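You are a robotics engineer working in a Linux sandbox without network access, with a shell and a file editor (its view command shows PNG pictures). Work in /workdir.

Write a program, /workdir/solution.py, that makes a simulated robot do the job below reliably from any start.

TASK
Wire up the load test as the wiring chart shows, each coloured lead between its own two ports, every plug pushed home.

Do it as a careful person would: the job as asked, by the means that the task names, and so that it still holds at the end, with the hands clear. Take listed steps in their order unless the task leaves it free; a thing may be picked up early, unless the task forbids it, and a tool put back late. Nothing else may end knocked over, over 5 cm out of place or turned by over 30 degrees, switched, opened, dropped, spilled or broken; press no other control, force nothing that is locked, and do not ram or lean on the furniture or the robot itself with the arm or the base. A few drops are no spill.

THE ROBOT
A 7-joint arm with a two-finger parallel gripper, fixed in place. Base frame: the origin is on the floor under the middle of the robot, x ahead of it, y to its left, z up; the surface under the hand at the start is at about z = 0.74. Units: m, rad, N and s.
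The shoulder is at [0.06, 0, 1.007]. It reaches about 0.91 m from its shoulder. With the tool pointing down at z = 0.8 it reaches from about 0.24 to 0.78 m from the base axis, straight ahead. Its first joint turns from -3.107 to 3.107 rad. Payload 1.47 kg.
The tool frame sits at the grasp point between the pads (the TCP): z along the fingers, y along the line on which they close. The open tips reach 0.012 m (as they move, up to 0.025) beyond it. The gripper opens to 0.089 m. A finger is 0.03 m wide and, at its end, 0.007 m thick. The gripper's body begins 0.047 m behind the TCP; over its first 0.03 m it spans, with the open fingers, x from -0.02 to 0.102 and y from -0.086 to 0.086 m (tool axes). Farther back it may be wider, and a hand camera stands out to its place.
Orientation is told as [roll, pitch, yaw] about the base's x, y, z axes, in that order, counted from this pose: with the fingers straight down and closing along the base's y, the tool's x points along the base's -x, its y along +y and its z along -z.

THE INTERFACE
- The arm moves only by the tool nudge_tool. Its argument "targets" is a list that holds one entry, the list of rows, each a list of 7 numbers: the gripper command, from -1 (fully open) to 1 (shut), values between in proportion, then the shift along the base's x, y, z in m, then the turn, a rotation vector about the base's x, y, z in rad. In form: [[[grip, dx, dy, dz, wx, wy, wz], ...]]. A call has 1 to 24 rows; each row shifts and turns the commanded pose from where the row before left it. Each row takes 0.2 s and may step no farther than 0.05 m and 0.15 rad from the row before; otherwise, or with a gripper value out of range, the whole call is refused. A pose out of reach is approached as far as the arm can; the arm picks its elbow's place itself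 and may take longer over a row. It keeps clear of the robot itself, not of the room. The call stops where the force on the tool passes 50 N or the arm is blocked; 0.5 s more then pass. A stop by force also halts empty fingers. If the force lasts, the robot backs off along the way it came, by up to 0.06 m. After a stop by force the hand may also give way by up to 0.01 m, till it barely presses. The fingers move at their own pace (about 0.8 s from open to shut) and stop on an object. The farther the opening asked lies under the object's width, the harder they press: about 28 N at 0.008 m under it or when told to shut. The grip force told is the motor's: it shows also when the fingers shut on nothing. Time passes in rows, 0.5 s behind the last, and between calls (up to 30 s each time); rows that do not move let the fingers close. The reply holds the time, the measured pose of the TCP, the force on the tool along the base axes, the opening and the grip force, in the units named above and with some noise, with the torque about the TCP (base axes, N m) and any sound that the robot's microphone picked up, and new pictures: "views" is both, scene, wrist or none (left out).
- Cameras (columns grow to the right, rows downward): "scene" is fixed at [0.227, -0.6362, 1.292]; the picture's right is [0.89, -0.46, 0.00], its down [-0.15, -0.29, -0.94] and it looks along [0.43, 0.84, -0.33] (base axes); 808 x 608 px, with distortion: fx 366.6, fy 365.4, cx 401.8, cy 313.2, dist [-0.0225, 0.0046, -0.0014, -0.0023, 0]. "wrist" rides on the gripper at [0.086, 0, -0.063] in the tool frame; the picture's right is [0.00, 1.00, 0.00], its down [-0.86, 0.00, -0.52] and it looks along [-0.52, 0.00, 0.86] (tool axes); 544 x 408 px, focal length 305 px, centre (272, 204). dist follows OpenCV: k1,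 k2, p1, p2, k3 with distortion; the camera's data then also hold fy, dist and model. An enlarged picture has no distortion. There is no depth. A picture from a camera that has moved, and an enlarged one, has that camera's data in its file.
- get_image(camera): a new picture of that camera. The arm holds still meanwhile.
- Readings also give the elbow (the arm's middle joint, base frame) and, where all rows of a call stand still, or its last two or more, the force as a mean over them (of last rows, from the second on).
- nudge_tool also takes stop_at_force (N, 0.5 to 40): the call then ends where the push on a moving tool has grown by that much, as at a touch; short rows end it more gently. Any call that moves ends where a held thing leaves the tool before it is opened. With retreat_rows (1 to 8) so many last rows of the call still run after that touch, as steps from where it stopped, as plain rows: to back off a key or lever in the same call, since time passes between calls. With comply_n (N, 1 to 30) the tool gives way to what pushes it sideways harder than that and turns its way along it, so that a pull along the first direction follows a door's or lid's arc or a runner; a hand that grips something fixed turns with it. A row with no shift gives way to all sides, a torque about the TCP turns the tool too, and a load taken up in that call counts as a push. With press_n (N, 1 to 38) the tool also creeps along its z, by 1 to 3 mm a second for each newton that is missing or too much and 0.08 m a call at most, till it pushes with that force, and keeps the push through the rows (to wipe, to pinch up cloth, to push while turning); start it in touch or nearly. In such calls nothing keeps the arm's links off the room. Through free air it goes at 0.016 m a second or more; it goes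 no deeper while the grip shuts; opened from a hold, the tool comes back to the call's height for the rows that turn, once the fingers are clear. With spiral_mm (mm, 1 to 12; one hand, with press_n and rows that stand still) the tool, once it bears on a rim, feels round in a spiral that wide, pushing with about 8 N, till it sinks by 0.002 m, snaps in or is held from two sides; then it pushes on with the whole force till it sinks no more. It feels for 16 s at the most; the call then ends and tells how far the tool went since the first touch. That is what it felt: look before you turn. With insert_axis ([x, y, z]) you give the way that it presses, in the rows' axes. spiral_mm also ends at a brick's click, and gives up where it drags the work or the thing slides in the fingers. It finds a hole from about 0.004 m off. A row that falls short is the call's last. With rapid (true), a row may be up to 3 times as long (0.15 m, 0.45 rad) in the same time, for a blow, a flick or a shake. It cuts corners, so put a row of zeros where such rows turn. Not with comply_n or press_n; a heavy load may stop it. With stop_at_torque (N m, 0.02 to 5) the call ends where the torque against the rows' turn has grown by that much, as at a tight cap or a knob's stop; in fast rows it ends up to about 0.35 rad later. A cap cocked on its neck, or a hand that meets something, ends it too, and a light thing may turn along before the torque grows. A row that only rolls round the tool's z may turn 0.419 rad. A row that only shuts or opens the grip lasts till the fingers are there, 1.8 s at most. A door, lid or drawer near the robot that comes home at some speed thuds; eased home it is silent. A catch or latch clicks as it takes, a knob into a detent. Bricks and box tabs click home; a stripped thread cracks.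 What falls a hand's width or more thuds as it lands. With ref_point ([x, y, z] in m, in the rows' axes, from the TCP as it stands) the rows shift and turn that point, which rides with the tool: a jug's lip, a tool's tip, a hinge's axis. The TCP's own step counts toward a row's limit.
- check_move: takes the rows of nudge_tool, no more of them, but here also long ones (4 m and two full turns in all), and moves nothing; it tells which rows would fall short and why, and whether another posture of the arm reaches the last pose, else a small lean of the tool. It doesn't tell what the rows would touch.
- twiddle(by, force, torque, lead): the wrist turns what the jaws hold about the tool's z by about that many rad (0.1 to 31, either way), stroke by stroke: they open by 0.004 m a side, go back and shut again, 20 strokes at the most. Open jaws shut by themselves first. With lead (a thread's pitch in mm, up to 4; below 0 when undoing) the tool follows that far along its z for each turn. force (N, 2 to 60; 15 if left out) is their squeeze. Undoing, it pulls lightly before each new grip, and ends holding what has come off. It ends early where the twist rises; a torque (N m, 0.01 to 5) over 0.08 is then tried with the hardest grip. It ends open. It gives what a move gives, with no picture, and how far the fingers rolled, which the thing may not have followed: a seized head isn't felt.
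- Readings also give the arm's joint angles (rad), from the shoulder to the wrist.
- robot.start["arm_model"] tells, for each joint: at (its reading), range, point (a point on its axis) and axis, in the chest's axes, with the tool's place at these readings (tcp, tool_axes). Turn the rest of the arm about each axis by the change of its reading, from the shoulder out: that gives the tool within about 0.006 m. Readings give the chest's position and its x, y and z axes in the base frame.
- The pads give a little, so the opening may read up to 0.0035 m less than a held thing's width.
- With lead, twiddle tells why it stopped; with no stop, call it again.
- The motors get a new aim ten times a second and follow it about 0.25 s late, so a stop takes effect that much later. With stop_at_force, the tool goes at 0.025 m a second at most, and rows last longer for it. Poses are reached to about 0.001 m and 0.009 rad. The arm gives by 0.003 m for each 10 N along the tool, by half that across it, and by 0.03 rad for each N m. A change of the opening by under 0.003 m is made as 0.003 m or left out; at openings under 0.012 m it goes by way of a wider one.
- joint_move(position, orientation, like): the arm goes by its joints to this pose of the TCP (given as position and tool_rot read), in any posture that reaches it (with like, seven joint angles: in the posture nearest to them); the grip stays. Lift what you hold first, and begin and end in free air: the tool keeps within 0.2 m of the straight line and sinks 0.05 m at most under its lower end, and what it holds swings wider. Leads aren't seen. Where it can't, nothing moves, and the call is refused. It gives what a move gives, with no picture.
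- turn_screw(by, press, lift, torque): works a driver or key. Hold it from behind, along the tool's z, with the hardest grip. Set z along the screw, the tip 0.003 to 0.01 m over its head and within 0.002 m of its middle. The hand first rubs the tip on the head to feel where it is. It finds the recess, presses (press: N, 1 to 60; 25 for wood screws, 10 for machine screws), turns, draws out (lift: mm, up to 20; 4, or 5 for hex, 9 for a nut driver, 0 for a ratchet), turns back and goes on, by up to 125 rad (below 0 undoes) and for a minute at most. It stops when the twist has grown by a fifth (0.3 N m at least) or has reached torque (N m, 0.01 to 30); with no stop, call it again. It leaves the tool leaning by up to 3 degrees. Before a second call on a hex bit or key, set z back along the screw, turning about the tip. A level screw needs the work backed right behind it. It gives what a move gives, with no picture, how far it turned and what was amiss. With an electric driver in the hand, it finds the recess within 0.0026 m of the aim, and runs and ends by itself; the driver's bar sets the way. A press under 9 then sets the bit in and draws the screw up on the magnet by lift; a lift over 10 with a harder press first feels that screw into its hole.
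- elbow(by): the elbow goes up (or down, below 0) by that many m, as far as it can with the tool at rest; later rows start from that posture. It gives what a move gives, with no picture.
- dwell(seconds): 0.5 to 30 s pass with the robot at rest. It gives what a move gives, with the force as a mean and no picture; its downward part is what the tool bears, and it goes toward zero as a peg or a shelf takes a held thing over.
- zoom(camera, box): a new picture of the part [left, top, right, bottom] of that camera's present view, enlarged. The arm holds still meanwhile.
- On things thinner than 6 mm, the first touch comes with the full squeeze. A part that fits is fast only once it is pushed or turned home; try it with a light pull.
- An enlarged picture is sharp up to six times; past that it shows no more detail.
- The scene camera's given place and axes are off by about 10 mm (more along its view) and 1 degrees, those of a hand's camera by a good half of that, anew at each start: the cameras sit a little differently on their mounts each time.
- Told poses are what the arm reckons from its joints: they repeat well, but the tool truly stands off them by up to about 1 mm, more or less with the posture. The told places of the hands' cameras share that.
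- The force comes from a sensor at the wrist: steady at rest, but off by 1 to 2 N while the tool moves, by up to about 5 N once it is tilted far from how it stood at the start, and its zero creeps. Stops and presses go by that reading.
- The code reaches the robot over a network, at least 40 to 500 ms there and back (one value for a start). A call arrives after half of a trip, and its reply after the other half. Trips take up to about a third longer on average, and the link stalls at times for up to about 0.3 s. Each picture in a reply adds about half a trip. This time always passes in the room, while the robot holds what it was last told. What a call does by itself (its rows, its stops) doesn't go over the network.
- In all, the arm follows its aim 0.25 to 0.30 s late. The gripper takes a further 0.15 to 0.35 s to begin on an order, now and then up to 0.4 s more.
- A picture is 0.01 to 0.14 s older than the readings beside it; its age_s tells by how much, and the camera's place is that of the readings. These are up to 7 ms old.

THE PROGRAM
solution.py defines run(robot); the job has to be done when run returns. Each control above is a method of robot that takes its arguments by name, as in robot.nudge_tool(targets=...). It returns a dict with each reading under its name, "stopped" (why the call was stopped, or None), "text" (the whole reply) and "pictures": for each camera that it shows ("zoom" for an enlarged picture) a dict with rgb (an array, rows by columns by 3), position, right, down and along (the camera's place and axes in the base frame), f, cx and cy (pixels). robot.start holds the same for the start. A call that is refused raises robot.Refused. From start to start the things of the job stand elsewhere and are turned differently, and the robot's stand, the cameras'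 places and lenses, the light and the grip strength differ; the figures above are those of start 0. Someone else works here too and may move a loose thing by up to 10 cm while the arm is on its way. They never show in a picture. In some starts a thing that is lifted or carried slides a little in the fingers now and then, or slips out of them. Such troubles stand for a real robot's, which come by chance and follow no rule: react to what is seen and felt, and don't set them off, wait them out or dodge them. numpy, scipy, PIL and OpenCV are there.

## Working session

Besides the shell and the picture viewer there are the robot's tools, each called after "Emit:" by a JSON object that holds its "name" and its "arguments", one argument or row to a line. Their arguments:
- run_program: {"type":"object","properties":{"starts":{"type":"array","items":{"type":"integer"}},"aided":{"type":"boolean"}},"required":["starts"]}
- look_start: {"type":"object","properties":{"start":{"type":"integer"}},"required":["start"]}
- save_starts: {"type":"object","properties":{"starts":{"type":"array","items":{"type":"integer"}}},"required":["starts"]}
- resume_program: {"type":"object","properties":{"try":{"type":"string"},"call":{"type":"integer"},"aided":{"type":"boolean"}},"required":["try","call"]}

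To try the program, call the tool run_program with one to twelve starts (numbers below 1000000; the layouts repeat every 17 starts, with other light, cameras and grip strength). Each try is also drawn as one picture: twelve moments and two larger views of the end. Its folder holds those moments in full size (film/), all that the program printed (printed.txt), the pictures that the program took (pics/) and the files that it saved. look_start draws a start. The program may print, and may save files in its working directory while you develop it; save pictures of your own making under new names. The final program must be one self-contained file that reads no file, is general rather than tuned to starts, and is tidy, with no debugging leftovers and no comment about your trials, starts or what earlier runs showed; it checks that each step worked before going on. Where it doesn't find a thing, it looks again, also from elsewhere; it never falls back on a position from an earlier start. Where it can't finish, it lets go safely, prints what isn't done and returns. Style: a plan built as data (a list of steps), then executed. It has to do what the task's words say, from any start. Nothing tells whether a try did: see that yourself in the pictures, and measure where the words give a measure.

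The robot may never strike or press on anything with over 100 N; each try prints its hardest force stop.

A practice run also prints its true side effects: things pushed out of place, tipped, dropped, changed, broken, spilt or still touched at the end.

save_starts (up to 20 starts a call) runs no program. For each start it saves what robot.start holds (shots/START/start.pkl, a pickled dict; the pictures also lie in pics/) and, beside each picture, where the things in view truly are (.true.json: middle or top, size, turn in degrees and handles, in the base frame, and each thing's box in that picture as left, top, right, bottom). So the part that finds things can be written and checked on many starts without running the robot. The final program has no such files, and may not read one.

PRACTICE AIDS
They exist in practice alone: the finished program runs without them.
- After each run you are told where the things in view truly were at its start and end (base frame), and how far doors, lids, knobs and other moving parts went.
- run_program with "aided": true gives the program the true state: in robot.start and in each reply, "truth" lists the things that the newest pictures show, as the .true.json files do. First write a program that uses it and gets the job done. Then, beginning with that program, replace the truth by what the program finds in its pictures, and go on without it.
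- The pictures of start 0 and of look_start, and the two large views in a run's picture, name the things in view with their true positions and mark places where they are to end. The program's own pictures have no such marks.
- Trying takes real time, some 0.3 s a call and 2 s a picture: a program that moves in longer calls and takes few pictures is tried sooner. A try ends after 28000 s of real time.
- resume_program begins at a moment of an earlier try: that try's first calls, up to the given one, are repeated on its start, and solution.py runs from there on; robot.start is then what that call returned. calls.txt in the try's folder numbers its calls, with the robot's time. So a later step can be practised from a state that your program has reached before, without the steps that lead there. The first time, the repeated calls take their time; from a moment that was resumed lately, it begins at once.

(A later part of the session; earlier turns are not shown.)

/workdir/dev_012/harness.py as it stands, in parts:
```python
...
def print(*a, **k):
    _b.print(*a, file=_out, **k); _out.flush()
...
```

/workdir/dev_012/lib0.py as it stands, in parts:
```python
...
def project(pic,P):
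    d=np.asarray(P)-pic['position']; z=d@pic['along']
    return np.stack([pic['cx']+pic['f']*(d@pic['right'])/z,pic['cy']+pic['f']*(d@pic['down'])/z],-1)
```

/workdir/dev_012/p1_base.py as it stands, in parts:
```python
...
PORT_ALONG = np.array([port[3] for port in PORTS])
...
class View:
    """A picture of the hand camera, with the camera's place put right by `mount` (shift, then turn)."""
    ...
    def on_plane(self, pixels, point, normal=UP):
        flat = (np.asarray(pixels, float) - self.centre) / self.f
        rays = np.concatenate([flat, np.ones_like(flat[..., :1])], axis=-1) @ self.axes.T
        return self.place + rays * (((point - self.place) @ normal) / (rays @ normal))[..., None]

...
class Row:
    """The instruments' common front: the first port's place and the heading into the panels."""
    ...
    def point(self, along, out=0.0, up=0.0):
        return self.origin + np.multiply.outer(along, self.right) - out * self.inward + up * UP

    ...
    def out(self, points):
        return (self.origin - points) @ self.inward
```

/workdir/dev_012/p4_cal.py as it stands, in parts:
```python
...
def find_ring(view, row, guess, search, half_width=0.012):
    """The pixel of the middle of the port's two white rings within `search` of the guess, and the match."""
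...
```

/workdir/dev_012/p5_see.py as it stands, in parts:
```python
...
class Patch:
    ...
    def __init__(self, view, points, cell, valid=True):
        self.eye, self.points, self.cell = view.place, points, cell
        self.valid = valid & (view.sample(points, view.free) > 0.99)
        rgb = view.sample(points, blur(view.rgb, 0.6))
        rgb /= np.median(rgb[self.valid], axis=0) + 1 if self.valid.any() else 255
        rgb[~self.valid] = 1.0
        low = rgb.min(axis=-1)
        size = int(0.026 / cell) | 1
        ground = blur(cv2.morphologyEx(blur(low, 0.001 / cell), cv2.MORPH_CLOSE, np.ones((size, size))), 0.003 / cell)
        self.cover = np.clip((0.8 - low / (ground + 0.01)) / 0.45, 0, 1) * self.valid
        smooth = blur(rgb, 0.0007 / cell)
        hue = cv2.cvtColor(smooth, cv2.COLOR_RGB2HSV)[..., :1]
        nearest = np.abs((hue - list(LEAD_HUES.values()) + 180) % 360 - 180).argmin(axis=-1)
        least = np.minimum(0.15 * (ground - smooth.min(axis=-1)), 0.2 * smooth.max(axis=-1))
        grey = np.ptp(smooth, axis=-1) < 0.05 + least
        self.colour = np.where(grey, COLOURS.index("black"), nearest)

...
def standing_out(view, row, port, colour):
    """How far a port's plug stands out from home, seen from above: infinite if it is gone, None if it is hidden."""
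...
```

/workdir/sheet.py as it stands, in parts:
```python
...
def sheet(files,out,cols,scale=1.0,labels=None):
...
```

View /workdir/v/a.png

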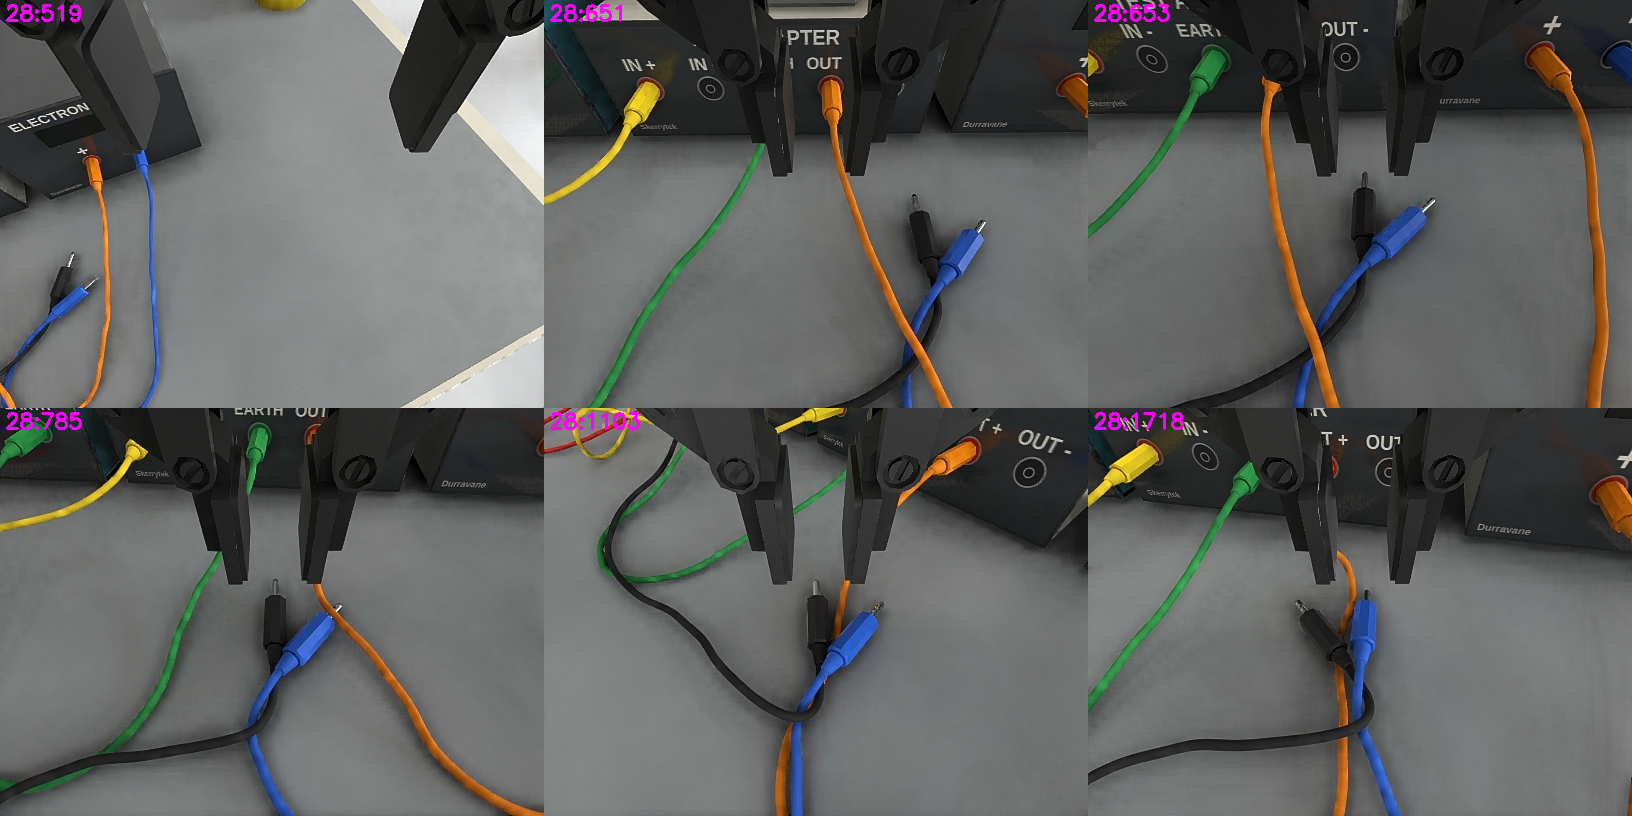

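```bash
cd /workdir; grep -h "SEATED" runs/012_*/out.txt; echo; python dev/rep.py $(ls runs | grep -E "^(009|012)") | grep -E " dz[-0-9.]+ t" | grep -vE "dz(0\.|-0\.|1\.[0-4])[0-9]* t[0-9]+ o12\.[3-6]" | cut -c1-230
```

```text
SEATED 12 gaps [1.0, 0.0, -1.5, 0.0, 0.0, -1.0, 1.5, 0.5, 1.5, 0.5, -0.5, 0.0]
SEATED 11 gaps [0.0, 0.5, 0.0, 0.0, -3.0, 0.5, 0.5, 1.5, 0.5, -2.5, 0.0]
SEATED 11 gaps [-0.5, 0.5, -0.5, 0.5, 0.0, 0.5, 0.5, 1.5, 0.5, -3.0, -0.5]
SEATED 12 gaps [0.5, -1.0, 0.0, 0.5, 0.0, 1.0, 1.5, 0.0, 1.5, 0.5, 0.5, -0.5]
SEATED 11 gaps [-1.0, 13.0, 0.0, 0.5, -2.5, 0.0, 0.0, 0.5, 0.5, 0.5, 1.5]
SEATED 11 gaps [-0.5, -0.5, 0.0, -0.5, -1.0, -0.5, 1.0, 0.5, 0.5, 0.5, 0.5]
SEATED 12 gaps [-1.5, -2.0, -0.5, 0.0, -1.0, -2.5, 0.0, 0.0, 0.5, 0.5, 0.0, 1.0]
SEATED 12 gaps [0.0, -0.5, 0.0, -0.5, 0.0, 0.0, 0.0, 0.5, 0.0, 0.0, 0.0, 0.0]
SEATED 12 gaps [0.5, 1.0, 0.0, 0.5, 0.5, 0.0, 1.0, 0.5, 2.0, 1.5, 0.5, 0.5]
SEATED 12 gaps [0.5, 1.5, 0.5, 0.5, 0.5, 0.0, 1.0, 0.5, 1.0, 1.5, 0.5, 1.0]
SEATED 10 gaps [-1.5, -1.5, -1.0, -1.0, -1.0, -1.0, -0.5, 0.0, -1.0, -0.5]
SEATED 12 gaps [-0.5, -0.5, -0.5, 0.5, -0.5, -1.0, -1.5, -2.0, -2.0, -2.5, -3.0, -3.0]
SEATED 12 gaps [0.0, 0.5, 1.0, 0.0, 1.0, -3.0, 0.0, 0.0, 0.0, 0.5, 0.0, 0.0]
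SEATED 12 gaps [2.0, 0.0, 0.5, 0.5, 2.0, -3.0, 1.0, 0.0, 0.0, 0.5, -1.5, -0.5]
SEATED 12 gaps [1.0, 0.5, 0.5, 0.5, 0.5, -3.0, 1.0, 0.5, 0.5, 0.0, -1.0, 1.0]
SEATED 12 gaps [0.5, 0.5, 1.5, 0.5, 0.5, 1.5, 1.5, 0.0, 0.5, -0.5, 0.0, 0.0]

blu9  #206 (501,103,0) y10 m0.04 dz-0.2 t8 o12.9 I2 [-0.5,0.2,-0.1] 0.0 P0.1,-0.2,0.72 S fr5 F18 d19.1 r0.3 u-0.8
red0  #336 (213,64,0) y15 m0.03 dz3.9 t8 o12.5 I2 [1.1,0.8,0.0] -0.3 P0.0,0.1,0.71 S fr5 F12 d17.4 r-0.5 u-1.1
gre7  #255 (371,149,0) y-10 m0.02 dz1.0 t8 o12.8 I2 [0.6,-0.2,1.4] 2.0 P-0.4,-0.2,0.72 S fr3 F18 d18.4 r-0.2 u-0.9
yel5  #381 (-29,171,0) y19 m0.07 dz1.0 t8 o12.8 I2 [0.8,-0.4,0.4] 0.3 P-0.4,-0.3,0.75 S fr6 F15 d16.5 r0.1 u-0.3
ora8  #382 (575,155,0) y7 m0.04 dz0.7 t8 o12.9 I2 [-0.3,1.2,2.0] 3.2 P-0.1,0.1,0.74 S fr5 F32 d24.6 r-0.7 u-4.2
red0  #474 (93,121,0) y-19 m0.04 dz0.8 t8 o12.9 I2 [-0.3,0.6,-0.2] -0.2 P-0.1,0.0,0.79 S fr4 F12 d17.2 r-0.3 u-0.1
yel1  #570 (-8,109,0) y52 m0.07 dz0.8 t8 o12.9 I2 [0.7,0.0,2.0] 2.7 P-0.1,0.3,0.78 S fr6 F22 d18.7 r0.4 u-1.7
blu9  #36 (516,155,0) y4 m0.05 dz0.3 t8 o12.2 I2 [-0.0,0.4,0.6] 0.9 P-0.1,-0.1,0.76 S fr4 F13 d18.3 r-0.0 u-0.8
yel1  #81 (24,91,0) y25 m0.08 dz0.2 t8 o12.2 I2 [-0.1,0.2,0.3] 0.4 P0.0,-0.3,0.75 S fr4 F14 d18.2 r0.3 u-0.7
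red0  #124 (157,66,0) y10 m0.02 dz0.7 t8 o12.2 I2 [0.5,0.8,0.2] 0.1 P0.1,0.3,0.77 S fr5 F18 d18.5 r-0.6 u-0.9
red2  #168 (229,49,0) y-19 m0.03 dz0.7 t8 o12.2 I2 [0.5,0.4,0.0] -0.1 P-0.1,0.7,0.74 S fr7 F20 d18.4 r-0.1 u-0.8
gre4  #211 (255,76,0) y1 m0.06 dz0.9 t8 o12.2 I2 [1.2,0.8,0.5] 0.4 P0.0,0.8,0.73 S fr5 F16 d17.4 r-0.6 u-1.4
bla3  #253 (356,118,0) y-20 m0.04 dz0.9 t8 o12.2 I2 [0.7,0.8,0.4] 0.4 P-0.0,0.8,0.73 S fr3 F9 d17.0 r-0.4 u-0.9
bla6  #296 (426,134,0) y-19 m0.05 dz0.7 t8 o12.2 I2 [-0.0,0.4,1.1] 1.7 P-0.2,0.7,0.74 S fr2 F15 d18.2 r0.1 u-1.7
gre7  #338 (321,76,0) y-11 m0.04 dz0.4 t8 o12.2 I2 [0.2,0.4,1.0] 1.4 P-0.3,0.6,0.70 S fr4 F15 d18.8 r0.2 u-1.5
yel5  #380 (88,66,0) y22 m0.07 dz0.5 t8 o12.2 I2 [0.9,0.4,1.2] 1.6 P-0.1,0.5,0.74 S fr5 F16 d16.6 r-0.1 u-1.7
blu11 #423 (586,150,0) y5 m0.04 dz0.1 t8 o12.2 I2 [1.4,0.6,-0.0] -0.4 P-0.3,0.5,0.74 S fr4 F10 d16.6 r-0.0 u-1.2
ora10 #521 (759,100,0) y6 m0.03 dz0.3 t8 o12.2 I2 [0.1,0.2,-0.3] -0.4 P-0.3,0.1,0.74 S fr4 F13 d17.7 r0.4 u-0.4
ora8  #567 (696,145,0) y-0 m0.03 dz0.2 t8 o12.9 I2 [0.0,0.6,0.7] 1.1 P-0.0,0.1,0.75 S fr5 F14 d18.1 r0.1 u-1.3
bla6  #277 (459,108,0) y-66 m0.14 dz0.4 t8 o12.7 I2 [-2.6,0.0,0.7] 1.8 P0.0,0.0,0.73 S fr3 F19 d17.9 r-0.3 u-1.9
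blu9  #322 (525,56,0) y-14 m0.04 dz1.0 t8 o12.7 I2 [1.1,0.2,1.3] 1.7 P-0.3,1.0,0.75 S fr7 F27 d19.3 r-0.6 u-2.9
gre7  #436 (285,85,0) y-14 m0.05 dz1.5 t8 o12.5 I2 [0.7,0.0,0.7] 0.9 P0.2,1.6,0.71 S fr4 F18 d19.6 r-0.4 u-1.9
yel1  #527 (-9,154,0) y66 m0.08 dz1.8 t8 o12.5 I2 [0.7,0.2,0.3] 0.2 P-0.1,2.3,0.71 S fr5 F14 d19.7 r-0.6 u-2.0
red0  #127 (221,192,0) y20 m0.05 dz2.4 t8 o12.3 I2 [2.3,0.0,0.1] -0.4 P-0.0,-0.5,0.76 S fr13 F21 d16.8 r-0.2 u-0.8
blu11 #782 (595,112,0) y28 m0.04 dz0.4 t8 o12.7 I2 [1.1,-0.4,0.5] 0.4 P-0.1,-0.2,0.73 S fr4 F14 d18.0 r0.2 u-0.9
red2  #1151 (344,126,0) y-12 m0.10 dz0.7 t8 o12.7 the lead did not follow (stopped in row 5: the held thing le
red2  #1176 (342,123,0) y-11 m0.10 dz0.4 t8 o12.7 I2 [2.1,-0.8,-1.0] -2.0 P0.2,0.2,0.77 S fr10 F14 d16.2 r0.3 u-0.8
blu11 #348 (615,77,0) y39 m0.03 dz0.7 t8 o12.8 I2 [1.9,-0.2,0.5] 0.1 P-0.0,0.1,0.71 S fr4 F14 d17.3 r0.0 u-0.9
blu9  #36 (526,91,0) y6 m0.04 dz1.6 t8 o12.5 I2 [1.7,-0.6,0.8] 0.6 P-0.1,-0.5,0.75 S fr4 F14 d15.8 r0.2 u0.1
gre4  #81 (254,116,0) y-13 m0.05 dz1.6 t8 o12.5 I2 [1.7,-0.8,0.3] -0.1 P-0.2,-0.5,0.70 S fr11 F23 d15.8 r0.5 u0.5
yel1  #125 (47,179,0) y-25 m0.07 dz2.0 t8 o12.5 I2 [2.0,-0.6,-0.2] -0.9 P-0.4,0.2,0.66 S fr7 F17 d15.9 r-0.0 u-0.2
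red2  #168 (134,72,0) y-5 m0.03 dz2.0 t8 o12.5 I2 [1.7,-0.4,0.2] -0.3 P-0.1,-0.0,0.73 S fr6 F12 d15.0 r-0.4 u0.4
bla6  #210 (381,103,0) y-32 m0.06 dz1.6 t8 o12.5 I2 [1.3,-0.6,1.0] 1.0 P-0.0,-0.3,0.71 S fr14 F21 d16.0 r0.2 u-0.2
gre7  #253 (332,74,0) y-16 m0.03 dz1.8 t8 o12.5 I2 [1.4,-0.6,0.9] 0.9 P0.1,-0.1,0.71 S fr7 F18 d16.8 r-0.0 u-0.5
yel5  #296 (-17,148,0) y-28 m0.07 dz2.0 t8 o12.9 I2 [2.4,-0.6,-0.4] -1.3 P-0.1,-0.3,0.63 S fr8 F13 d14.1 r0.2 u0.3
red0  #340 (202,78,0) y-4 m0.03 dz1.7 t8 o12.5 I2 [1.5,-0.4,0.4] 0.1 P-0.7,0.5,0.74 S fr5 F14 d17.1 r0.4 u-0.1
bla3  #384 (438,145,0) y-32 m0.09 dz1.5 t8 o12.5 I2 [1.2,-0.8,0.0] -0.3 P-0.3,0.2,0.71 S fr13 F18 d15.4 r0.2 u0.6
ora8  #429 (572,201,0) y6 m0.03 dz1.6 t8 o12.5 I2 [0.9,0.0,1.9] 2.6 P-0.2,-0.3,0.71 S fr4 F10 d15.5 r-0.3 u-0.8
blu11 #493 (597,83,0) y19 m0.03 dz1.6 t8 o12.9 I2 [2.5,-0.2,0.5] -0.0 P-0.2,-0.1,0.72 S fr11 F15 d15.3 r0.2 u-0.5
yel1  #348 (-7,139,0) y63 m0.05 dz0.2 t8 o12.8 I2 [2.4,0.6,-0.9] -2.1 P-0.2,-0.2,0.77 S fr16 F20 d16.1 r-0.2 u-0.8
red0  #392 (100,86,0) y5 m0.03 dz0.0 t8 o12.8 I2 [3.3,0.8,-0.9] -2.4 P0.3,-0.2,0.76 S fr12 F12 d13.9 r-0.6 u-1.0
ora8  #525 (666,158,0) y-57 m0.11 dz4.1 t8 o12.4 I2 [0.8,0.2,1.6] 2.1 P-0.1,-0.3,0.76 U fr10 F44 d23.5 r0.4 u-4.9 S fr0 F23 d17.4 r0.6 u0.6
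yel1  #1252  shift [290,1] 0 -> [258,78] 0 (-45,0.021,0) dz2.1 the lead is not in the jaws
gre4  #36 (261,75,0) y-17 m0.08 dz-1.0 t8 o12.4 I2 [-0.7,0.0,0.8] 1.4 P-0.3,-0.7,0.72 S fr6 F17 d18.3 r0.1 u-1.4
ora8  #526 (673,96,0) y-34 m0.08 dz3.3 t8 o12.4 I2 [0.2,-0.4,2.7] 4.0 P-0.2,-0.7,0.76 S fr6 F10 d15.8 r0.1 u-1.2
yel5  #595 (90,171,0) y-9 m0.07 dz-1.0 t8 o12.4 I2 [-0.3,0.4,0.7] 1.2 P-0.4,-0.7,0.72 S fr3 F14 d17.8 r-0.2 u-1.1
blu9  #131 (486,148,0) y-51 m0.03 dz0.1 t8 o12.7 I2 [0.5,-0.4,1.6] 2.2 P0.3,0.1,0.78 S fr5 F16 d18.4 r0.6 u-2.3
yel5  #354 (-25,91,0) y-16 m0.08 dz-0.1 t8 o12.7 I2 [-0.7,0.4,0.7] 1.2 P-0.1,0.2,0.75 S fr3 F12 d17.7 r0.1 u-1.4
yel1  #36 (55,100,0) y29 m0.07 dz1.7 t8 o12.5 I2 [-0.0,-0.4,-0.1] -0.1 P-0.4,-0.4,0.74 S fr6 F10 d15.9 r-0.0 u1.0
red0  #79 (154,144,0) y31 m0.04 dz1.8 t8 o12.5 I2 [1.7,2.4,0.3] -0.0 P-0.2,-0.2,0.58 S fr13 F18 d15.8 r-2.9 u0.2
ora10 #125 (724,124,0) y16 m0.04 dz1.8 t8 o12.5 I2 [1.5,-0.4,0.2] -0.1 P0.2,-0.1,0.74 S fr10 F20 d16.4 r-0.1 u-0.3
red2  #215 (220,106,0) y-17 m0.03 dz1.8 t8 o12.7 I2 [1.6,-0.6,0.5] 0.3 P-0.3,-0.4,0.75 S fr5 F14 d17.0 r-0.1 u-0.1
gre4  #259 (298,113,0) y29 m0.03 dz1.5 t8 o12.5 I2 [2.9,-0.8,-0.4] -1.4 P-0.2,-0.9,0.75 S fr8 F16 d15.2 r0.1 u-0.2
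bla3  #305 (408,90,0) y5 m0.03 dz1.7 t8 o12.5 I2 [1.3,-0.4,0.5] 0.4 P-0.1,-0.3,0.76 S fr4 F13 d16.6 r-0.1 u-0.1
yel5  #396 (115,66,0) y29 m0.05 dz1.8 t8 o12.5 I2 [1.7,0.0,1.0] 1.0 P-0.3,-0.2,0.77 S fr10 F20 d16.4 r-0.5 u-0.7
bla6  #551 (445,148,0) y-42 m0.08 dz1.6 t8 o12.5 I2 [1.1,-0.6,1.4] 1.8 P-0.1,-0.3,0.74 S fr5 F8 d16.3 r-0.1 u-0.2
ora8  #595 (646,144,0) y19 m0.04 dz1.7 t8 o12.5 I2 [1.9,-0.6,0.2] -0.2 P0.2,-0.3,0.79 S fr4 F9 d14.9 r-0.1 u-0.8
blu11 #639 (598,128,0) y-56 m0.07 dz1.6 t8 o12.5 I2 [1.3,-0.4,0.0] -0.4 P0.7,-0.1,0.77 S fr6 F9 d15.9 r-0.2 u0.7
blu9  #891  shift [428,145] -11 -> [489,120] 0 (-99,0.014,53) dz3.7 the lead is not in the jaws
red2  #273 (278,205,0) y-5 m0.03 dz2.4 t8 o12.3 I2 [0.0,-0.6,-0.0] -0.0 P-0.1,1.4,0.79 S fr3 F12 d17.8 r-0.3 u-1.0
blu11 #317 (559,137,0) y-1 m0.03 dz-2.6 t8 o12.3 I2 [-1.9,-0.2,-0.0] 0.4 P0.2,-1.0,0.67 U fr0 F16 d4.6 r1.2 u-0.4 I2 [-0.8,-0.4,-0.2] -0.0 P0.1,-1.1,0.67 S fr5 F16 d19.2 r-0.3 u-0.8
yel5  #519 (-10,159,0) y4 m0.05 dz0.6 t8 o12.9 I2 [-0.5,-0.4,0.3] 0.6 P0.8,1.2,0.75 S fr3 F16 d20.8 r-0.9 u-2.8
red0  #565  shift [253,202] -98 -> [182,132] -34 (-66,0.014,48) dz5.8 the lead is not in the jaws
blu11 #213 (586,98,0) y18 m0.03 dz-0.1 t8 o12.8 I2 [1.1,0.8,-0.3] -0.8 P0.0,-0.2,0.74 S fr4 F12 d17.0 r-0.4 u-0.5
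red0  #348 (192,142,0) y-12 m0.02 dz3.9 t8 o11.6 I2 [2.1,-1.4,-0.3] -0.9 P0.0,-0.4,0.77 U fr2 F2 d8.1 r0.7 u0.7 the plug is not in the jaws
bla6  #491 (433,56,0) y1 m0.06 dz0.1 t8 o12.8 I2 [0.4,0.8,0.2] 0.2 P-0.3,-0.3,0.73 S fr4 F14 d17.8 r-0.2 u-0.5
ora8  #559 (593,157,0) y-25 m0.05 dz-0.3 t8 o12.8 I2 [0.0,0.6,1.1] 1.6 P-0.2,-0.2,0.75 S fr3 F20 d17.5 r-0.2 u-2.4
gre7  #260 (372,149,0) y-10 m0.04 dz1.0 t8 o12.9 I2 [1.7,0.2,0.7] 0.4 P0.3,-0.5,0.75 S fr10 F20 d16.7 r-0.3 u-0.9
yel5  #523 (-29,172,0) y17 m0.07 dz0.6 t8 o12.9 I2 [0.9,-0.2,0.7] 0.7 P0.1,-0.7,0.72 S fr7 F19 d16.6 r0.1 u-0.1
blu11 #277 (580,112,0) y8 m0.04 dz1.2 t8 o12.8 I2 [0.8,-1.2,0.5] 0.5 P-0.3,0.5,0.75 S fr4 F15 d17.5 r0.4 u-1.0
```

```bash
cd /workdir; python dev/rep.py -f $(ls runs | grep -E "^012" | grep -v start28) | cut -c1-200
```

```text
== 012_start18 steps 13 shifts 1 SEATED 12 gaps [1.0, 0.0, -1.5, 0.0, 0.0, -1.0, 1.5, 0.5, 1.5, 0.5, -0.5, 0.0] real 1172
red0  #529  shift [90,106] -23 -> [44,125] 0 (-1,0.021,26) dz0.5 dz-1.7
== 012_start19 steps 53 shifts 29 SEATED 11 gaps [-0.5, 0.5, -0.5, 0.5, 0.0, 0.5, 0.5, 1.5, 0.5, -3.0, -0.5] Not done, or not confirmed: the yellow lead in the ammeter's COM port. real 1982
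ora10 #475  the arm cannot take the plug from where it lies
ora10 #539  the arm cannot take the plug from where it lies
ora10 #557  shift [648,185] -30 -> [648,185] -30 (-21,0.021,0) dz1.6 dz-0.3
ora10 #582  the arm cannot take the plug from where it lies
ora10 #600  the arm cannot take the plug from where it lies
ora10 #618  shift [648,183] -32 -> [660,171] -32 (-11,0.021,0) dz1.6 dz-0.2
ora10 #643  the arm cannot take the plug from where it lies
ora10 #661  the arm cannot take the plug from where it lies
ora10 #679  shift [659,169] -36 -> [659,169] -34 (-11,0.021,0) dz1.7 dz-0.3
ora10 #704  the arm cannot take the plug from where it lies
ora10 #722  the arm cannot take the plug from where it lies
ora10 #740  shift [658,167] -35 -> [658,167] -34 (-58,0.014,0) dz1.4 dz-0.8
ora10 #765  the arm cannot take the plug from where it lies
ora10 #783  the arm cannot take the plug from where it lies
ora10 #801  shift [657,166] -34 -> [657,166] -34 (-1,0.021,0) dz1.3 dz-0.0
ora10 #826  the arm cannot take the plug from where it lies
ora10 #844  the arm cannot take the plug from where it lies
ora10 #862  shift [656,165] -34 -> [656,181] 0 (-21,0.021,0) dz-0.7 dz-1.2
yel1  #963  the lead lies where the hand cannot take it
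yel1  #977  the lead lies where the hand cannot take it
yel1  #989  the lead lies where the hand cannot take it
yel1  #1001  the lead lies where the hand cannot take it
yel1  #1025  shift [317,2] 2 -> [270,49] 2 (-45,0.021,179) dz1.9 dz-1.0
yel1  #1049  the lead lies where the hand cannot take it
yel1  #1061  the lead lies where the hand cannot take it
yel1  #1073  the lead lies where the hand cannot take it
yel1  #1085  the lead lies where the hand cannot take it
yel1  #1097  the lead lies where the hand cannot take it
yel1  #1109  the lead lies where the hand cannot take it
yel1  #1121  the lead lies where the hand cannot take it
yel1  #1133  the lead lies where the hand cannot take it
yel1  #1145  the lead lies where the hand cannot take it
yel1  #1169  shift [318,3] 1 -> [271,50] 0 (-45,0.021,185) dz1.8 dz-1.1
yel1  #1193  the lead lies where the hand cannot take it
yel1  #1205  the lead lies where the hand cannot take it
yel1  #1217  the lead lies where the hand cannot take it
yel1  #1241  shift [318,-1] -0 -> [271,45] -0 (-45,0.021,161) dz2.0 dz-0.7
yel1  #1277  the lead lies where the hand cannot take it
yel1  #1289  the lead lies where the hand cannot take it
yel1  #1313  shift [318,3] -1 -> [271,50] -1 (-48,0.021,187) dz19.4 something is under the fingers
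yel1  #1332  the lead lies where the hand cannot take it
== 012_start21 steps 12 shifts 0 SEATED 12 gaps [0.5, -1.0, 0.0, 0.5, 0.0, 1.0, 1.5, 0.0, 1.5, 0.5, 0.5, -0.5] real 1249
ora8  #525 (666,158,0) y-57 m0.11 dz4.1 t8 o12.4 I2 [0.8,0.2,1.6] 2.1 P-0.1,-0.3,0.76 U fr10 F44 d23.5 r0.4 u-4.9 S fr0 F23 d17.4 r0.6 u0.6
== 012_start23 steps 44 shifts 30 SEATED 11 gaps [-0.5, -0.5, 0.0, -0.5, -1.0, -0.5, 1.0, 0.5, 0.5, 0.5, 0.5] Not done, or not confirmed: the yellow lead in the ammeter's COM port. real 2287
ora10 #174 (787,48,0) y10 m0.03 dz0.2 t8 o12.4 I2 [1.2,0.6,-0.4] -1.0 P-0.1,-0.6,0.74 U fr0 F17 d-0.8 r-0.3 u-0.8 I2 [-1.3,0.6,0.9] 1.7 P-0.5,-0.8,0.69 S fr6 F21 d19.0 r0.1 u-1.2
red0  #377 (89,87,0) y8 m0.03 dz-0.1 t8 o12.4 the lead did not follow
blu9  #450  shift [466,163] 12 -> [466,113] 0 (-58,0.014,21) dz-0.2 dz-2.4
yel1  #521  shift [-47,124] 73 -> [-47,124] 0 (-21,0.021,5) dz-0.0 dz-1.2
bla6  #593  shift [570,118] -119 -> [547,141] -34 (-11,0.021,33) dz2.5 dz0.1
red2  #729  U fr24 F42 d23.8 r0.5 u-2.9
yel1  #782  shift [316,-2] 0 -> [284,74] 0 (-45,0.021,153) dz-0.2 dz-3.2
yel1  #806  the lead lies where the hand cannot take it
yel1  #818  the lead lies where the hand cannot take it
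yel1  #844  shift [316,-1] 0 -> [284,75] 0 (-45,0.021,154) dz0.0 dz-3.0
yel1  #882  shift [317,0] 1 -> [285,77] 0 (-48,0.021,167) dz7.8 something is under the fingers
yel1  #902  the lead lies where the hand cannot take it
yel1  #928  shift [318,-2] 1 -> [286,74] 0 (-48,0.021,154) dz9.0 something is under the fingers
yel1  #951  the lead lies where the hand cannot take it
yel1  #975  shift [318,-1] 1 -> [286,75] 0 (-48,0.021,154) dz8.6 something is under the fingers
yel1  #1012  shift [317,1] 2 -> [285,78] 0 (-41,0.021,174) dz18.7 something is under the fingers
yel1  #1031  the lead lies where the hand cannot take it
yel1  #1043  the lead lies where the hand cannot take it
yel1  #1069  shift [315,-1] 1 -> [283,75] 0 (-45,0.021,156) dz0.0 dz-3.0
yel1  #1107  shift [318,-1] -2 -> [286,75] -2 (-45,0.021,155) dz-0.2 dz-3.4
yel1  #1145  shift [318,-0] -2 -> [286,76] -2 (-45,0.021,156) dz0.0 dz-3.5
yel1  #1169  the lead lies where the hand cannot take it
yel1  #1181  the lead lies where the hand cannot take it
yel1  #1207  shift [316,0] -2 -> [284,77] 0 (-48,0.021,166) dz37.0 something is under the fingers
yel1  #1252  shift [290,1] 0 -> [258,78] 0 (-45,0.021,0) dz2.1 the lead is not in the jaws
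yel1  #1285  shift [317,2] -1 -> [270,49] 0 (-48,0.021,177) dz34.4 something is under the fingers
yel1  #1304  the lead lies where the hand cannot take it
yel1  #1316  the lead lies where the hand cannot take it
yel1  #1352  shift [27,-1] 1 -> [-42,69] 0 (-45,0.021,0) dz40.7 something is under the fingers
yel1  #1371  the lead lies where the hand cannot take it
yel1  #1383  the lead lies where the hand cannot take it
yel1  #1407  shift [317,-1] -0 -> [285,75] 0 (-45,0.021,160) dz0.0 dz-3.3
yel1  #1431  the lead lies where the hand cannot take it
== 012_start24 steps 14 shifts 2 SEATED 12 gaps [-1.5, -2.0, -0.5, 0.0, -1.0, -2.5, 0.0, 0.0, 0.5, 0.5, 0.0, 1.0] real 1294
ora10 #393 (723,179,0) y-7 m0.09 dz-0.5 t8 o12.4 I2 [-0.8,0.6,-0.0] 0.2 P-0.7,-1.4,0.75 U fr0 F15 d0.4 r-0.3 u-0.5 I2 [-0.4,-0.4,-0.2] -0.2 P-0.6,-1.3,0.76 S fr6 F18 d17.4 r0.3 u-0.7
ora8  #497  shift [668,101] -33 -> [684,108] 0 (-1,0.021,26) dz3.9 dz1.8
yel5  #570  shift [91,203] -10 -> [91,170] -10 (-1,0.021,22) dz-0.9 dz-2.8
== 012_start25 steps 16 shifts 2 SEATED 12 gaps [0.0, -0.5, 0.0, -0.5, 0.0, 0.0, 0.0, 0.5, 0.0, 0.0, 0.0, 0.0] real 1404
ora8  #490 (647,134,0) y-38 m0.12 something is under the fingers
bla3  #513  shift [397,76] -22 -> [335,101] -22 (-11,0.021,21) dz0.3 dz-1.8
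ora8  #583 (646,134,0) y-40 m0.13 something is under the fingers
ora8  #608  shift [645,133] -40 -> [609,169] -34 (-58,0.014,8) dz0.1 dz-2.3
== 012_start27 steps 17 shifts 4 SEATED 12 gaps [0.5, 1.0, 0.0, 0.5, 0.5, 0.0, 1.0, 0.5, 2.0, 1.5, 0.5, 0.5] SEATED 12 gaps [0.5, 1.5, 0.5, 0.5, 0.5, 0.0, 1.0, 0.5, 1.0, 1.5, 0.5, 1.0] real 1512
bla6  #442  shift [479,84] -19 -> [429,84] -19 (-11,0.021,55) dz1.7 dz-0.4
bla6  #470  shift [424,85] -29 -> [459,121] -29 (-21,0.021,58) dz4.5 dz3.3
bla6  #497  shift [454,119] -36 -> [423,106] -34 (-1,0.021,65) dz1.4 dz-0.4
bla6  #524  shift [425,103] -36 -> [444,149] -34 (-1,0.021,76) dz1.6 dz-0.2
ora8  #694  U fr0 F44 d23.1 r-0.3 u-2.3
== 012_start29 steps 16 shifts 4 SEATED 12 gaps [-0.5, -0.5, -0.5, 0.5, -0.5, -1.0, -1.5, -2.0, -2.0, -2.5, -3.0, -3.0] real 1665
blu11 #317 (559,137,0) y-1 m0.03 dz-2.6 t8 o12.3 I2 [-1.9,-0.2,-0.0] 0.4 P0.2,-1.0,0.67 U fr0 F16 d4.6 r1.2 u-0.4 I2 [-0.8,-0.4,-0.2] -0.0 P0.1,-1.1,0.67 S fr5 F16 d19.2 r-0.3 u-0.8
red0  #565  shift [253,202] -98 -> [182,132] -34 (-66,0.014,48) dz5.8 the lead is not in the jaws
red0  #590  shift [251,198] -105 -> [180,128] -34 (-75,0.014,39) dz1.9 dz0.3
red0  #616  shift [242,195] -114 -> [171,125] -34 (-113,0.014,40) dz0.4 dz-2.2
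red0  #642  shift [157,185] -98 -> [157,135] -34 (-82,0.014,78) dz0.3 dz0.1
== 012_start30 steps 25 shifts 12 SEATED 12 gaps [0.0, 0.5, 1.0, 0.0, 1.0, -3.0, 0.0, 0.0, 0.0, 0.5, 0.0, 0.0] real 1818
red0  #348 (192,142,0) y-12 m0.02 dz3.9 t8 o11.6 I2 [2.1,-1.4,-0.3] -0.9 P0.0,-0.4,0.77 U fr2 F2 d8.1 r0.7 u0.7 the plug is not in the jaws
red0  #389  the lead lies where the hand cannot take it
ora8  #534  shift [624,171] -32 -> [594,158] -32 (-21,0.021,42) dz0.1 dz-2.1
red0  #604  shift [6,5] 1 -> [-25,82] 1 (-41,0.021,2) dz10.1 something is under the fingers
red0  #624  the lead lies where the hand cannot take it
red0  #638  shift [6,5] 3 -> [-25,82] 0 (-38,0.021,2) dz21.8 something is under the fingers
red0  #657  the lead lies where the hand cannot take it
red0  #671  shift [7,5] 6 -> [-24,82] 0 (-50,0.021,1) dz0.2 dz-2.0
red0  #696  the lead lies where the hand cannot take it
red0  #710  the lead lies where the hand cannot take it
red0  #722  the lead lies where the hand cannot take it
red0  #736  shift [306,29] -22 -> [306,112] -22 (-74,0.014,140) dz1.2 dz3.2
red0  #761  shift [314,42] -29 -> [314,126] -29 (-98,0.014,174) dz0.0 dz4.7
== 012_start31 steps 14 shifts 0 SEATED 12 gaps [2.0, 0.0, 0.5, 0.5, 2.0, -3.0, 1.0, 0.0, 0.0, 0.5, -1.5, -0.5] SEATED 12 gaps [1.0, 0.5, 0.5, 0.5, 0.5, -3.0, 1.0, 0.5, 0.5, 0.0, -1.0, 1.0] real 1174
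red0  #580  U fr0 F41 d23.7 r-0.3 u-4.3
gre4  #601  U fr0 F44 d23.7 r0.1 u-3.7
== 012_start32 steps 20 shifts 6 SEATED 12 gaps [0.5, 0.5, 1.5, 0.5, 0.5, 1.5, 1.5, 0.0, 0.5, -0.5, 0.0, 0.0] real 1502
yel1  #258  the arm cannot take the plug from where it lies
yel1  #458  the arm cannot take the plug from where it lies
bla3  #524  shift [400,122] -7 -> [350,122] 0 (-21,0.021,15) dz4.9 dz10.8
bla3  #548  shift [329,-6] 1 -> [329,93] 0 (-50,0.021,116) dz51.0 something is under the fingers
bla3  #567  the lead lies where the hand cannot take it
bla3  #579  shift [327,-6] 1 -> [327,93] 1 (-50,0.021,120) dz49.7 something is under the fingers
yel1  #598  shift [63,198] 88 -> [51,187] 0 (-11,0.021,29) dz1.2 dz-1.0
bla3  #670  shift [391,119] -0 -> [360,131] 0 (-1,0.021,49) dz4.9 dz2.8
```

```bash
cd /workdir; cat > dev/t16.py <<'EOF'
exec(open('/workdir/dev/lib2.py').read())
C=('red', 'yellow', 'red', 'black', 'green', 'yellow', 'black', 'green', 'orange', 'blue', 'orange', 'blue')
Z=pickle.load(open('dev/z012.pkl','rb'))
def mkv(d):
    v=View.__new__(View); v.__dict__.update(d); return v
if __name__=='__main__':
  for s,(o,y,z) in Z.items():
    row=Row(o,y); seen=set(); out=[]
    for i,p,d in z:
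        if p in seen: continue
        seen.add(p); v=mkv(d); g=standing_out(v,row,p,C[p])
        out.append((p,'None' if g is None else '%.1f'%(g*1e3)))
    print(s,' '.join(x[1].rjust(5) for x in sorted(out)))
EOF
python dev/t16.py; python dev/t6.py | cut -c1-250
python - <<'EOF'
import re
s=open('/workdir/dev/p5_see.py').read()
s=s.replace("""        self.cover = np.clip((0.8 - low / (ground + 0.01)) / 0.45, 0, 1) * self.valid
""","""        self.cover = np.clip((0.8 - low / np.maximum(ground + 0.01, rgb.max(axis=-1))) / 0.45, 0, 1) * self.valid
""")
open('/workdir/dev/p5_see.py','w').write(s)
EOF
echo; python dev/t16.py; python dev/t6.py | cut -c1-250
```

```text
18   1.0   0.0  -1.5   0.0   0.0  -1.0   1.5   0.5   1.5   0.5  -0.5   0.0
19   0.0   inf   0.5   0.0   0.0  -3.0   0.5   0.5   1.5   0.5  -2.5   0.0
21   0.5  -1.0   0.0   0.5   0.0   1.0   1.5   0.0   1.5   0.5   0.5  -0.5
23  -1.0   inf  13.0   0.0   0.5  -2.5   0.0   0.0   0.5   0.5   0.5   1.5
24  -1.5  -2.0  -0.5   0.0  -1.0  -2.5   0.0   0.0   0.5   0.5   0.0   1.0
25   0.0   inf   0.0  -0.5   0.0   0.0   0.0   0.5   0.0   0.0   0.0   0.0
27   0.5   1.0   0.0   0.5   0.5   0.0   1.0   0.5   2.0   1.5   0.5   0.5
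29  -0.5  -0.5  -0.5   0.5  -0.5  -1.0  -1.5  -2.0  -2.0  -2.5  -3.0  -3.0
30   0.0   0.5   1.0   0.0   1.0  -3.0   0.0   0.0   0.0   0.5   0.0   0.0
31   2.0   0.0   0.5   0.5   2.0  -3.0   1.0   0.0   0.0   0.5  -1.5  -0.5
32   0.5   0.5   1.5   0.5   0.5   1.5   1.5   0.0   0.5  -0.5   inf   0.0
('red', 'yellow', 'red', 'black', 'green', 'yellow', 'black', 'green', 'orange', 'blue', 'orange', 'blue')
0  red 0.02(-11.6,-0.6,-1) red 0.02(-12.1,-0.9,-1) yel 0.10(-10.8,-0.3,2) gre 0.05(-12.3,0.2,-1) 0.8s
0  red 0.03(-12.2,0.6,-0) red 0.03(-11.6,1.2,-0) gre 0.05(-12.3,-0.5,-0) gre 0.06(-11.8,1.0,-0) blu 0.02? blu 0.02? bla 0.03(-12.3,-0.3,-1) 1.6s
0  ora 0.02(-12.3,-1.4,1) ora 0.04(-12.3,-1.2,1) blu 0.02? blu 0.04? bla 0.04(-12.4,0.6,0) bla 0.04(-11.9,0.5,1) 1.2s
('red', 'yellow', 'red', 'black', 'green', 'yellow', 'black', 'green', 'orange', 'blue', 'orange', 'blue')
9  red 0.02(-13.5,-2.0,0) red 0.02(-13.4,-1.8,2) yel 0.04(-9.2,-1.7,-0) yel 0.05(-12.8,-2.6,1) gre 0.03(-11.9,-2.1,-1) gre 0.04(-11.9,-1.6,0) 1.0s
9  red 0.02(-12.5,0.4,0) red 0.04(-12.6,-0.7,-0) yel 0.04(-11.0,0.1,1) gre 0.04(-11.5,-0.6,2) gre 0.04(-11.3,-0.8,0) blu 0.02? blu 0.03? bla 0.03(-11.5,-0.7,0) 1.6s
9  ora 0.02(-12.2,-2.8,2) ora 0.04(-11.4,-1.5,0) blu 0.01? blu 0.01? bla 0.04(-12.5,-0.1,1) bla 0.07(-13.0,0.8,3) 1.0s
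('red', 'yellow', 'red', 'black', 'green', 'yellow', 'black', 'green', 'orange', 'blue', 'orange', 'blue')
14  red 0.02(-11.3,-0.0,0) red 0.03(-11.0,0.6,-1) yel 0.06(-10.3,-0.0,1) yel 0.06(-10.5,-0.4,1) 1.0s
14  red 0.03(-12.0,0.6,1) red 0.03(-12.2,1.0,1) gre 0.02(-11.3,-0.1,0) gre 0.03(-11.1,0.3,0) blu 0.02? bla 0.07(-10.8,-0.5,-0) 1.5s
14  ora 0.02(-11.5,-1.5,-0) ora 0.02(-11.1,-1.1,0) gre 0.09(-11.1,0.8,-1) blu 0.02? blu 0.35? bla 0.02(-11.3,0.6,1) bla 0.04(-11.3,1.0,1) 1.1s

18   1.5   0.5  -1.0   0.0   0.0   0.0   1.5   0.5   2.0   0.5   0.5   0.5
19   1.0   0.5   1.5   0.0   0.0   2.0   0.5   1.0   2.5   1.0   0.0   1.0
21   1.5   0.5   0.5   0.5   0.0   2.0   1.5   0.0   2.0   1.0   1.0   0.5
23   0.0   2.0  15.0   0.0   0.5   0.5   0.0   0.0   1.0   1.0   1.0   2.0
24   0.0   0.5   0.5   0.0   0.0   1.0   0.0   0.5   2.0   1.5   1.5   2.0
25   0.5   1.0   0.5  -0.5   0.0   1.5   0.0   1.0   0.5   0.5   1.0   0.5
27   1.5   2.0   1.0   0.5   0.5   1.5   1.0   1.0   2.5   2.0   1.5   1.5
29   0.5   0.5   0.0   0.5  -0.5   0.0  -1.5  -2.0  -1.5  -2.0  -3.0  -3.0
30   0.5   1.5   2.0   0.0   1.5   1.5   0.0   0.0   1.0   1.0   1.0   0.5
31   2.5   1.5   1.5   0.5   2.5   1.0   1.0   0.5   1.0   1.0   1.0   2.0
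32   1.0   1.5   2.0   0.5   0.5   2.0   1.5   0.0   1.0   0.0   1.5   1.0
('red', 'yellow', 'red', 'black', 'green', 'yellow', 'black', 'green', 'orange', 'blue', 'orange', 'blue')
0  red 0.03(-11.4,-0.2,-1) red 0.05(-12.3,-0.4,-1) yel 0.09(-10.8,-0.2,1) gre 0.03(-12.4,0.5,-2) 1.0s
0  red 0.04(-12.4,0.5,-0) red 0.05(-11.9,0.8,-0) gre 0.01(-12.1,1.1,-0) gre 0.03(-11.8,-0.2,-1) blu 0.03? blu 0.03? bla 0.03(-12.3,-0.3,-1) 1.6s
0  ora 0.06(-12.3,-0.8,1) ora 0.08(-12.2,-0.4,1) blu 0.01? blu 0.02? bla 0.04(-12.4,0.6,0) bla 0.04(-11.9,0.5,1) 1.2s
('red', 'yellow', 'red', 'black', 'green', 'yellow', 'black', 'green', 'orange', 'blue', 'orange', 'blue')
9  red 0.03(-13.6,-1.3,1) red 0.05(-13.3,-1.1,-0) yel 0.04(-8.2,-0.6,-1) yel 0.07(-12.7,-2.6,2) gre 0.02(-11.9,-2.0,-1) gre 0.02(-11.9,-1.4,0) 1.1s
9  red 0.04(-12.7,0.1,0) red 0.05(-12.7,-0.6,-0) yel 0.08(-12.3,-0.6,1) gre 0.02(-11.5,-0.8,0) gre 0.02(-11.6,-0.6,2) blu 0.02? blu 0.03? bla 0.03(-11.5,-0.7,0) 1.7s
9  ora 0.05(-11.8,-0.3,-1) ora 0.06(-12.5,-1.8,1) blu 0.02? blu 0.02? bla 0.04(-12.5,-0.1,1) bla 0.07(-13.0,0.8,3) 1.1s
('red', 'yellow', 'red', 'black', 'green', 'yellow', 'black', 'green', 'orange', 'blue', 'orange', 'blue')
14  red 0.03(-11.2,0.9,-1) red 0.03(-11.8,0.5,-0) yel 0.07(-11.3,0.1,0) yel 0.09(-11.4,0.3,1) 1.0s
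14  red 0.04(-12.2,0.4,1) red 0.04(-12.3,0.7,1) gre 0.01(-11.2,0.4,0) gre 0.01(-11.5,-0.0,0) blu 0.03? bla 0.07(-10.8,-0.5,-0) 1.5s
14  ora 0.06(-11.6,-0.3,-0) ora 0.06(-11.9,-0.6,-1) gre 0.03(-11.5,0.7,-1) blu 0.03? bla 0.02(-11.3,0.6,1) bla 0.04(-11.3,1.0,1) 1.1s
```

```bash
cd /workdir; cat > dev/t17.py <<'EOF'
exec(open('/workdir/dev/t16.py').read().split("if __name__")[0])
ims=[];labs=[]
for s,(o,y,z) in Z.items():
    row=Row(o,y); seen=set(); out=[]
    for i,p,d in z:
        if p in seen: continue
        seen.add(p); v=mkv(d); m=row.point(PORT_ALONG[p])
        px,match=find_ring(v,row,m,.008); e=v.on_plane(px,m)-m
        out.append((p,'%.1f,%.1f/%.2f'%(-e@row.inward*1e3,e@row.right*1e3,match)))
        if s in (29,27,19) and p in (1,3,8,11):
            im=bgr(v.rgb); cv2.circle(im,tuple(v.project(m).round().astype(int)),2,(255,0,255),-1); c=v.project(m).round().astype(int)
            ims.append(im[max(c[1]-150,0):c[1]+50,c[0]-100:c[0]+100][::-1,::-1].copy()); labs.append(f'{s} {p}')
    print(s,' '.join(x[1].rjust(14) for x in sorted(out)))
sheet(ims,'v/a.png',4,2,labs)
EOF
python dev/t17.py
```

```text
18   0.2,0.4/0.32   0.2,0.5/0.37  -1.5,2.2/0.21   0.2,0.1/0.23   0.2,0.1/0.24  -0.7,1.8/0.17   0.4,0.3/0.18   0.4,0.0/0.23   0.3,0.3/0.10   0.3,0.3/0.28  -0.5,0.2/0.16   0.2,0.1/0.36
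19  0.5,-0.4/0.38  0.3,-0.2/0.35  0.2,-0.3/0.38  0.5,-0.0/0.37  0.1,-0.0/0.40   0.5,0.1/0.26   0.5,0.1/0.30  0.8,-0.1/0.35  0.6,-0.1/0.22  0.8,-0.2/0.39  0.6,-0.5/0.28  0.9,-0.0/0.43
21  0.2,-0.3/0.36 -0.1,-0.2/0.45  0.0,-0.2/0.20  0.9,-0.6/0.21 -0.0,-0.2/0.17  -0.3,8.0/0.11  0.2,-0.2/0.13  0.2,-0.2/0.14  0.1,-0.3/0.10   0.1,0.1/0.15  0.3,-0.0/0.16   0.1,0.3/0.34
23 -0.8,-0.3/0.39  0.9,-3.0/0.43  1.2,-4.9/0.29 -0.4,-0.4/0.11  0.5,-0.8/0.19 -0.1,-0.6/0.22  0.2,-0.7/0.20 -0.5,-0.4/0.11  0.3,-0.6/0.15  0.6,-1.1/0.27  0.7,-0.8/0.18   1.5,0.5/0.31
24 -0.6,-0.5/0.42 -0.5,-0.6/0.36 -0.4,-0.4/0.36 -0.1,-0.6/0.32 -0.3,-0.7/0.35 -0.1,-0.3/0.18  0.1,-0.3/0.19  0.2,-0.1/0.19  0.5,-0.0/0.10   0.6,0.3/0.23  0.9,-1.0/0.16  1.5,-0.5/0.26
25  -0.2,0.1/0.27  -0.1,0.1/0.39  -0.3,0.0/0.12  -0.5,0.3/0.12  -0.2,0.1/0.13   2.2,7.6/0.09  -0.2,0.1/0.09  0.2,-0.4/0.12  -0.2,0.0/0.06   0.0,0.3/0.17  0.2,-0.1/0.08   0.1,0.2/0.19
27  0.8,-0.5/0.23  0.4,-0.3/0.09  0.6,-0.3/0.12  0.4,-0.3/0.14  0.5,-0.3/0.15  0.6,-0.4/0.13  0.6,-0.3/0.12   0.6,0.1/0.13   0.4,7.9/0.09  0.9,-0.0/0.18  0.7,-0.0/0.10   0.7,0.4/0.20
29 -0.2,-0.3/0.38 -0.3,-0.5/0.41 -0.5,-0.4/0.31 -0.8,-0.5/0.30 -1.0,-0.6/0.34 -1.4,-1.0/0.10 -1.9,-0.9/0.17 -2.2,-1.1/0.17   1.2,7.9/0.10  -1.2,8.2/0.10   2.3,7.7/0.10   2.2,7.8/0.08
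30   0.1,0.0/0.22 -0.1,-0.1/0.09  -0.2,0.1/0.11 -0.1,-0.1/0.13   0.1,0.1/0.12  0.0,-0.2/0.15 -0.0,-0.0/0.14  0.1,-0.2/0.16 -0.0,-0.1/0.11 -0.2,-0.1/0.14  0.2,-0.3/0.12  0.3,-0.1/0.24
31  0.8,-0.6/0.12  0.7,-0.5/0.21  0.8,-0.3/0.15  0.7,-0.4/0.23  0.8,-0.3/0.22  0.5,-0.2/0.18  0.5,-0.4/0.19  0.3,-0.4/0.23  0.6,-0.2/0.23   0.6,0.3/0.41  0.8,-0.4/0.28  0.8,-0.6/0.47
32  0.5,-0.1/0.23  0.6,-0.4/0.26   0.1,7.8/0.08  -1.4,8.1/0.06   0.1,1.1/0.12  -0.2,8.0/0.12   0.4,7.3/0.09  0.1,-0.2/0.10 -2.0,-8.3/0.06 -0.5,-0.2/0.16 -0.1,-0.1/0.12 -0.4,-0.2/0.37
```

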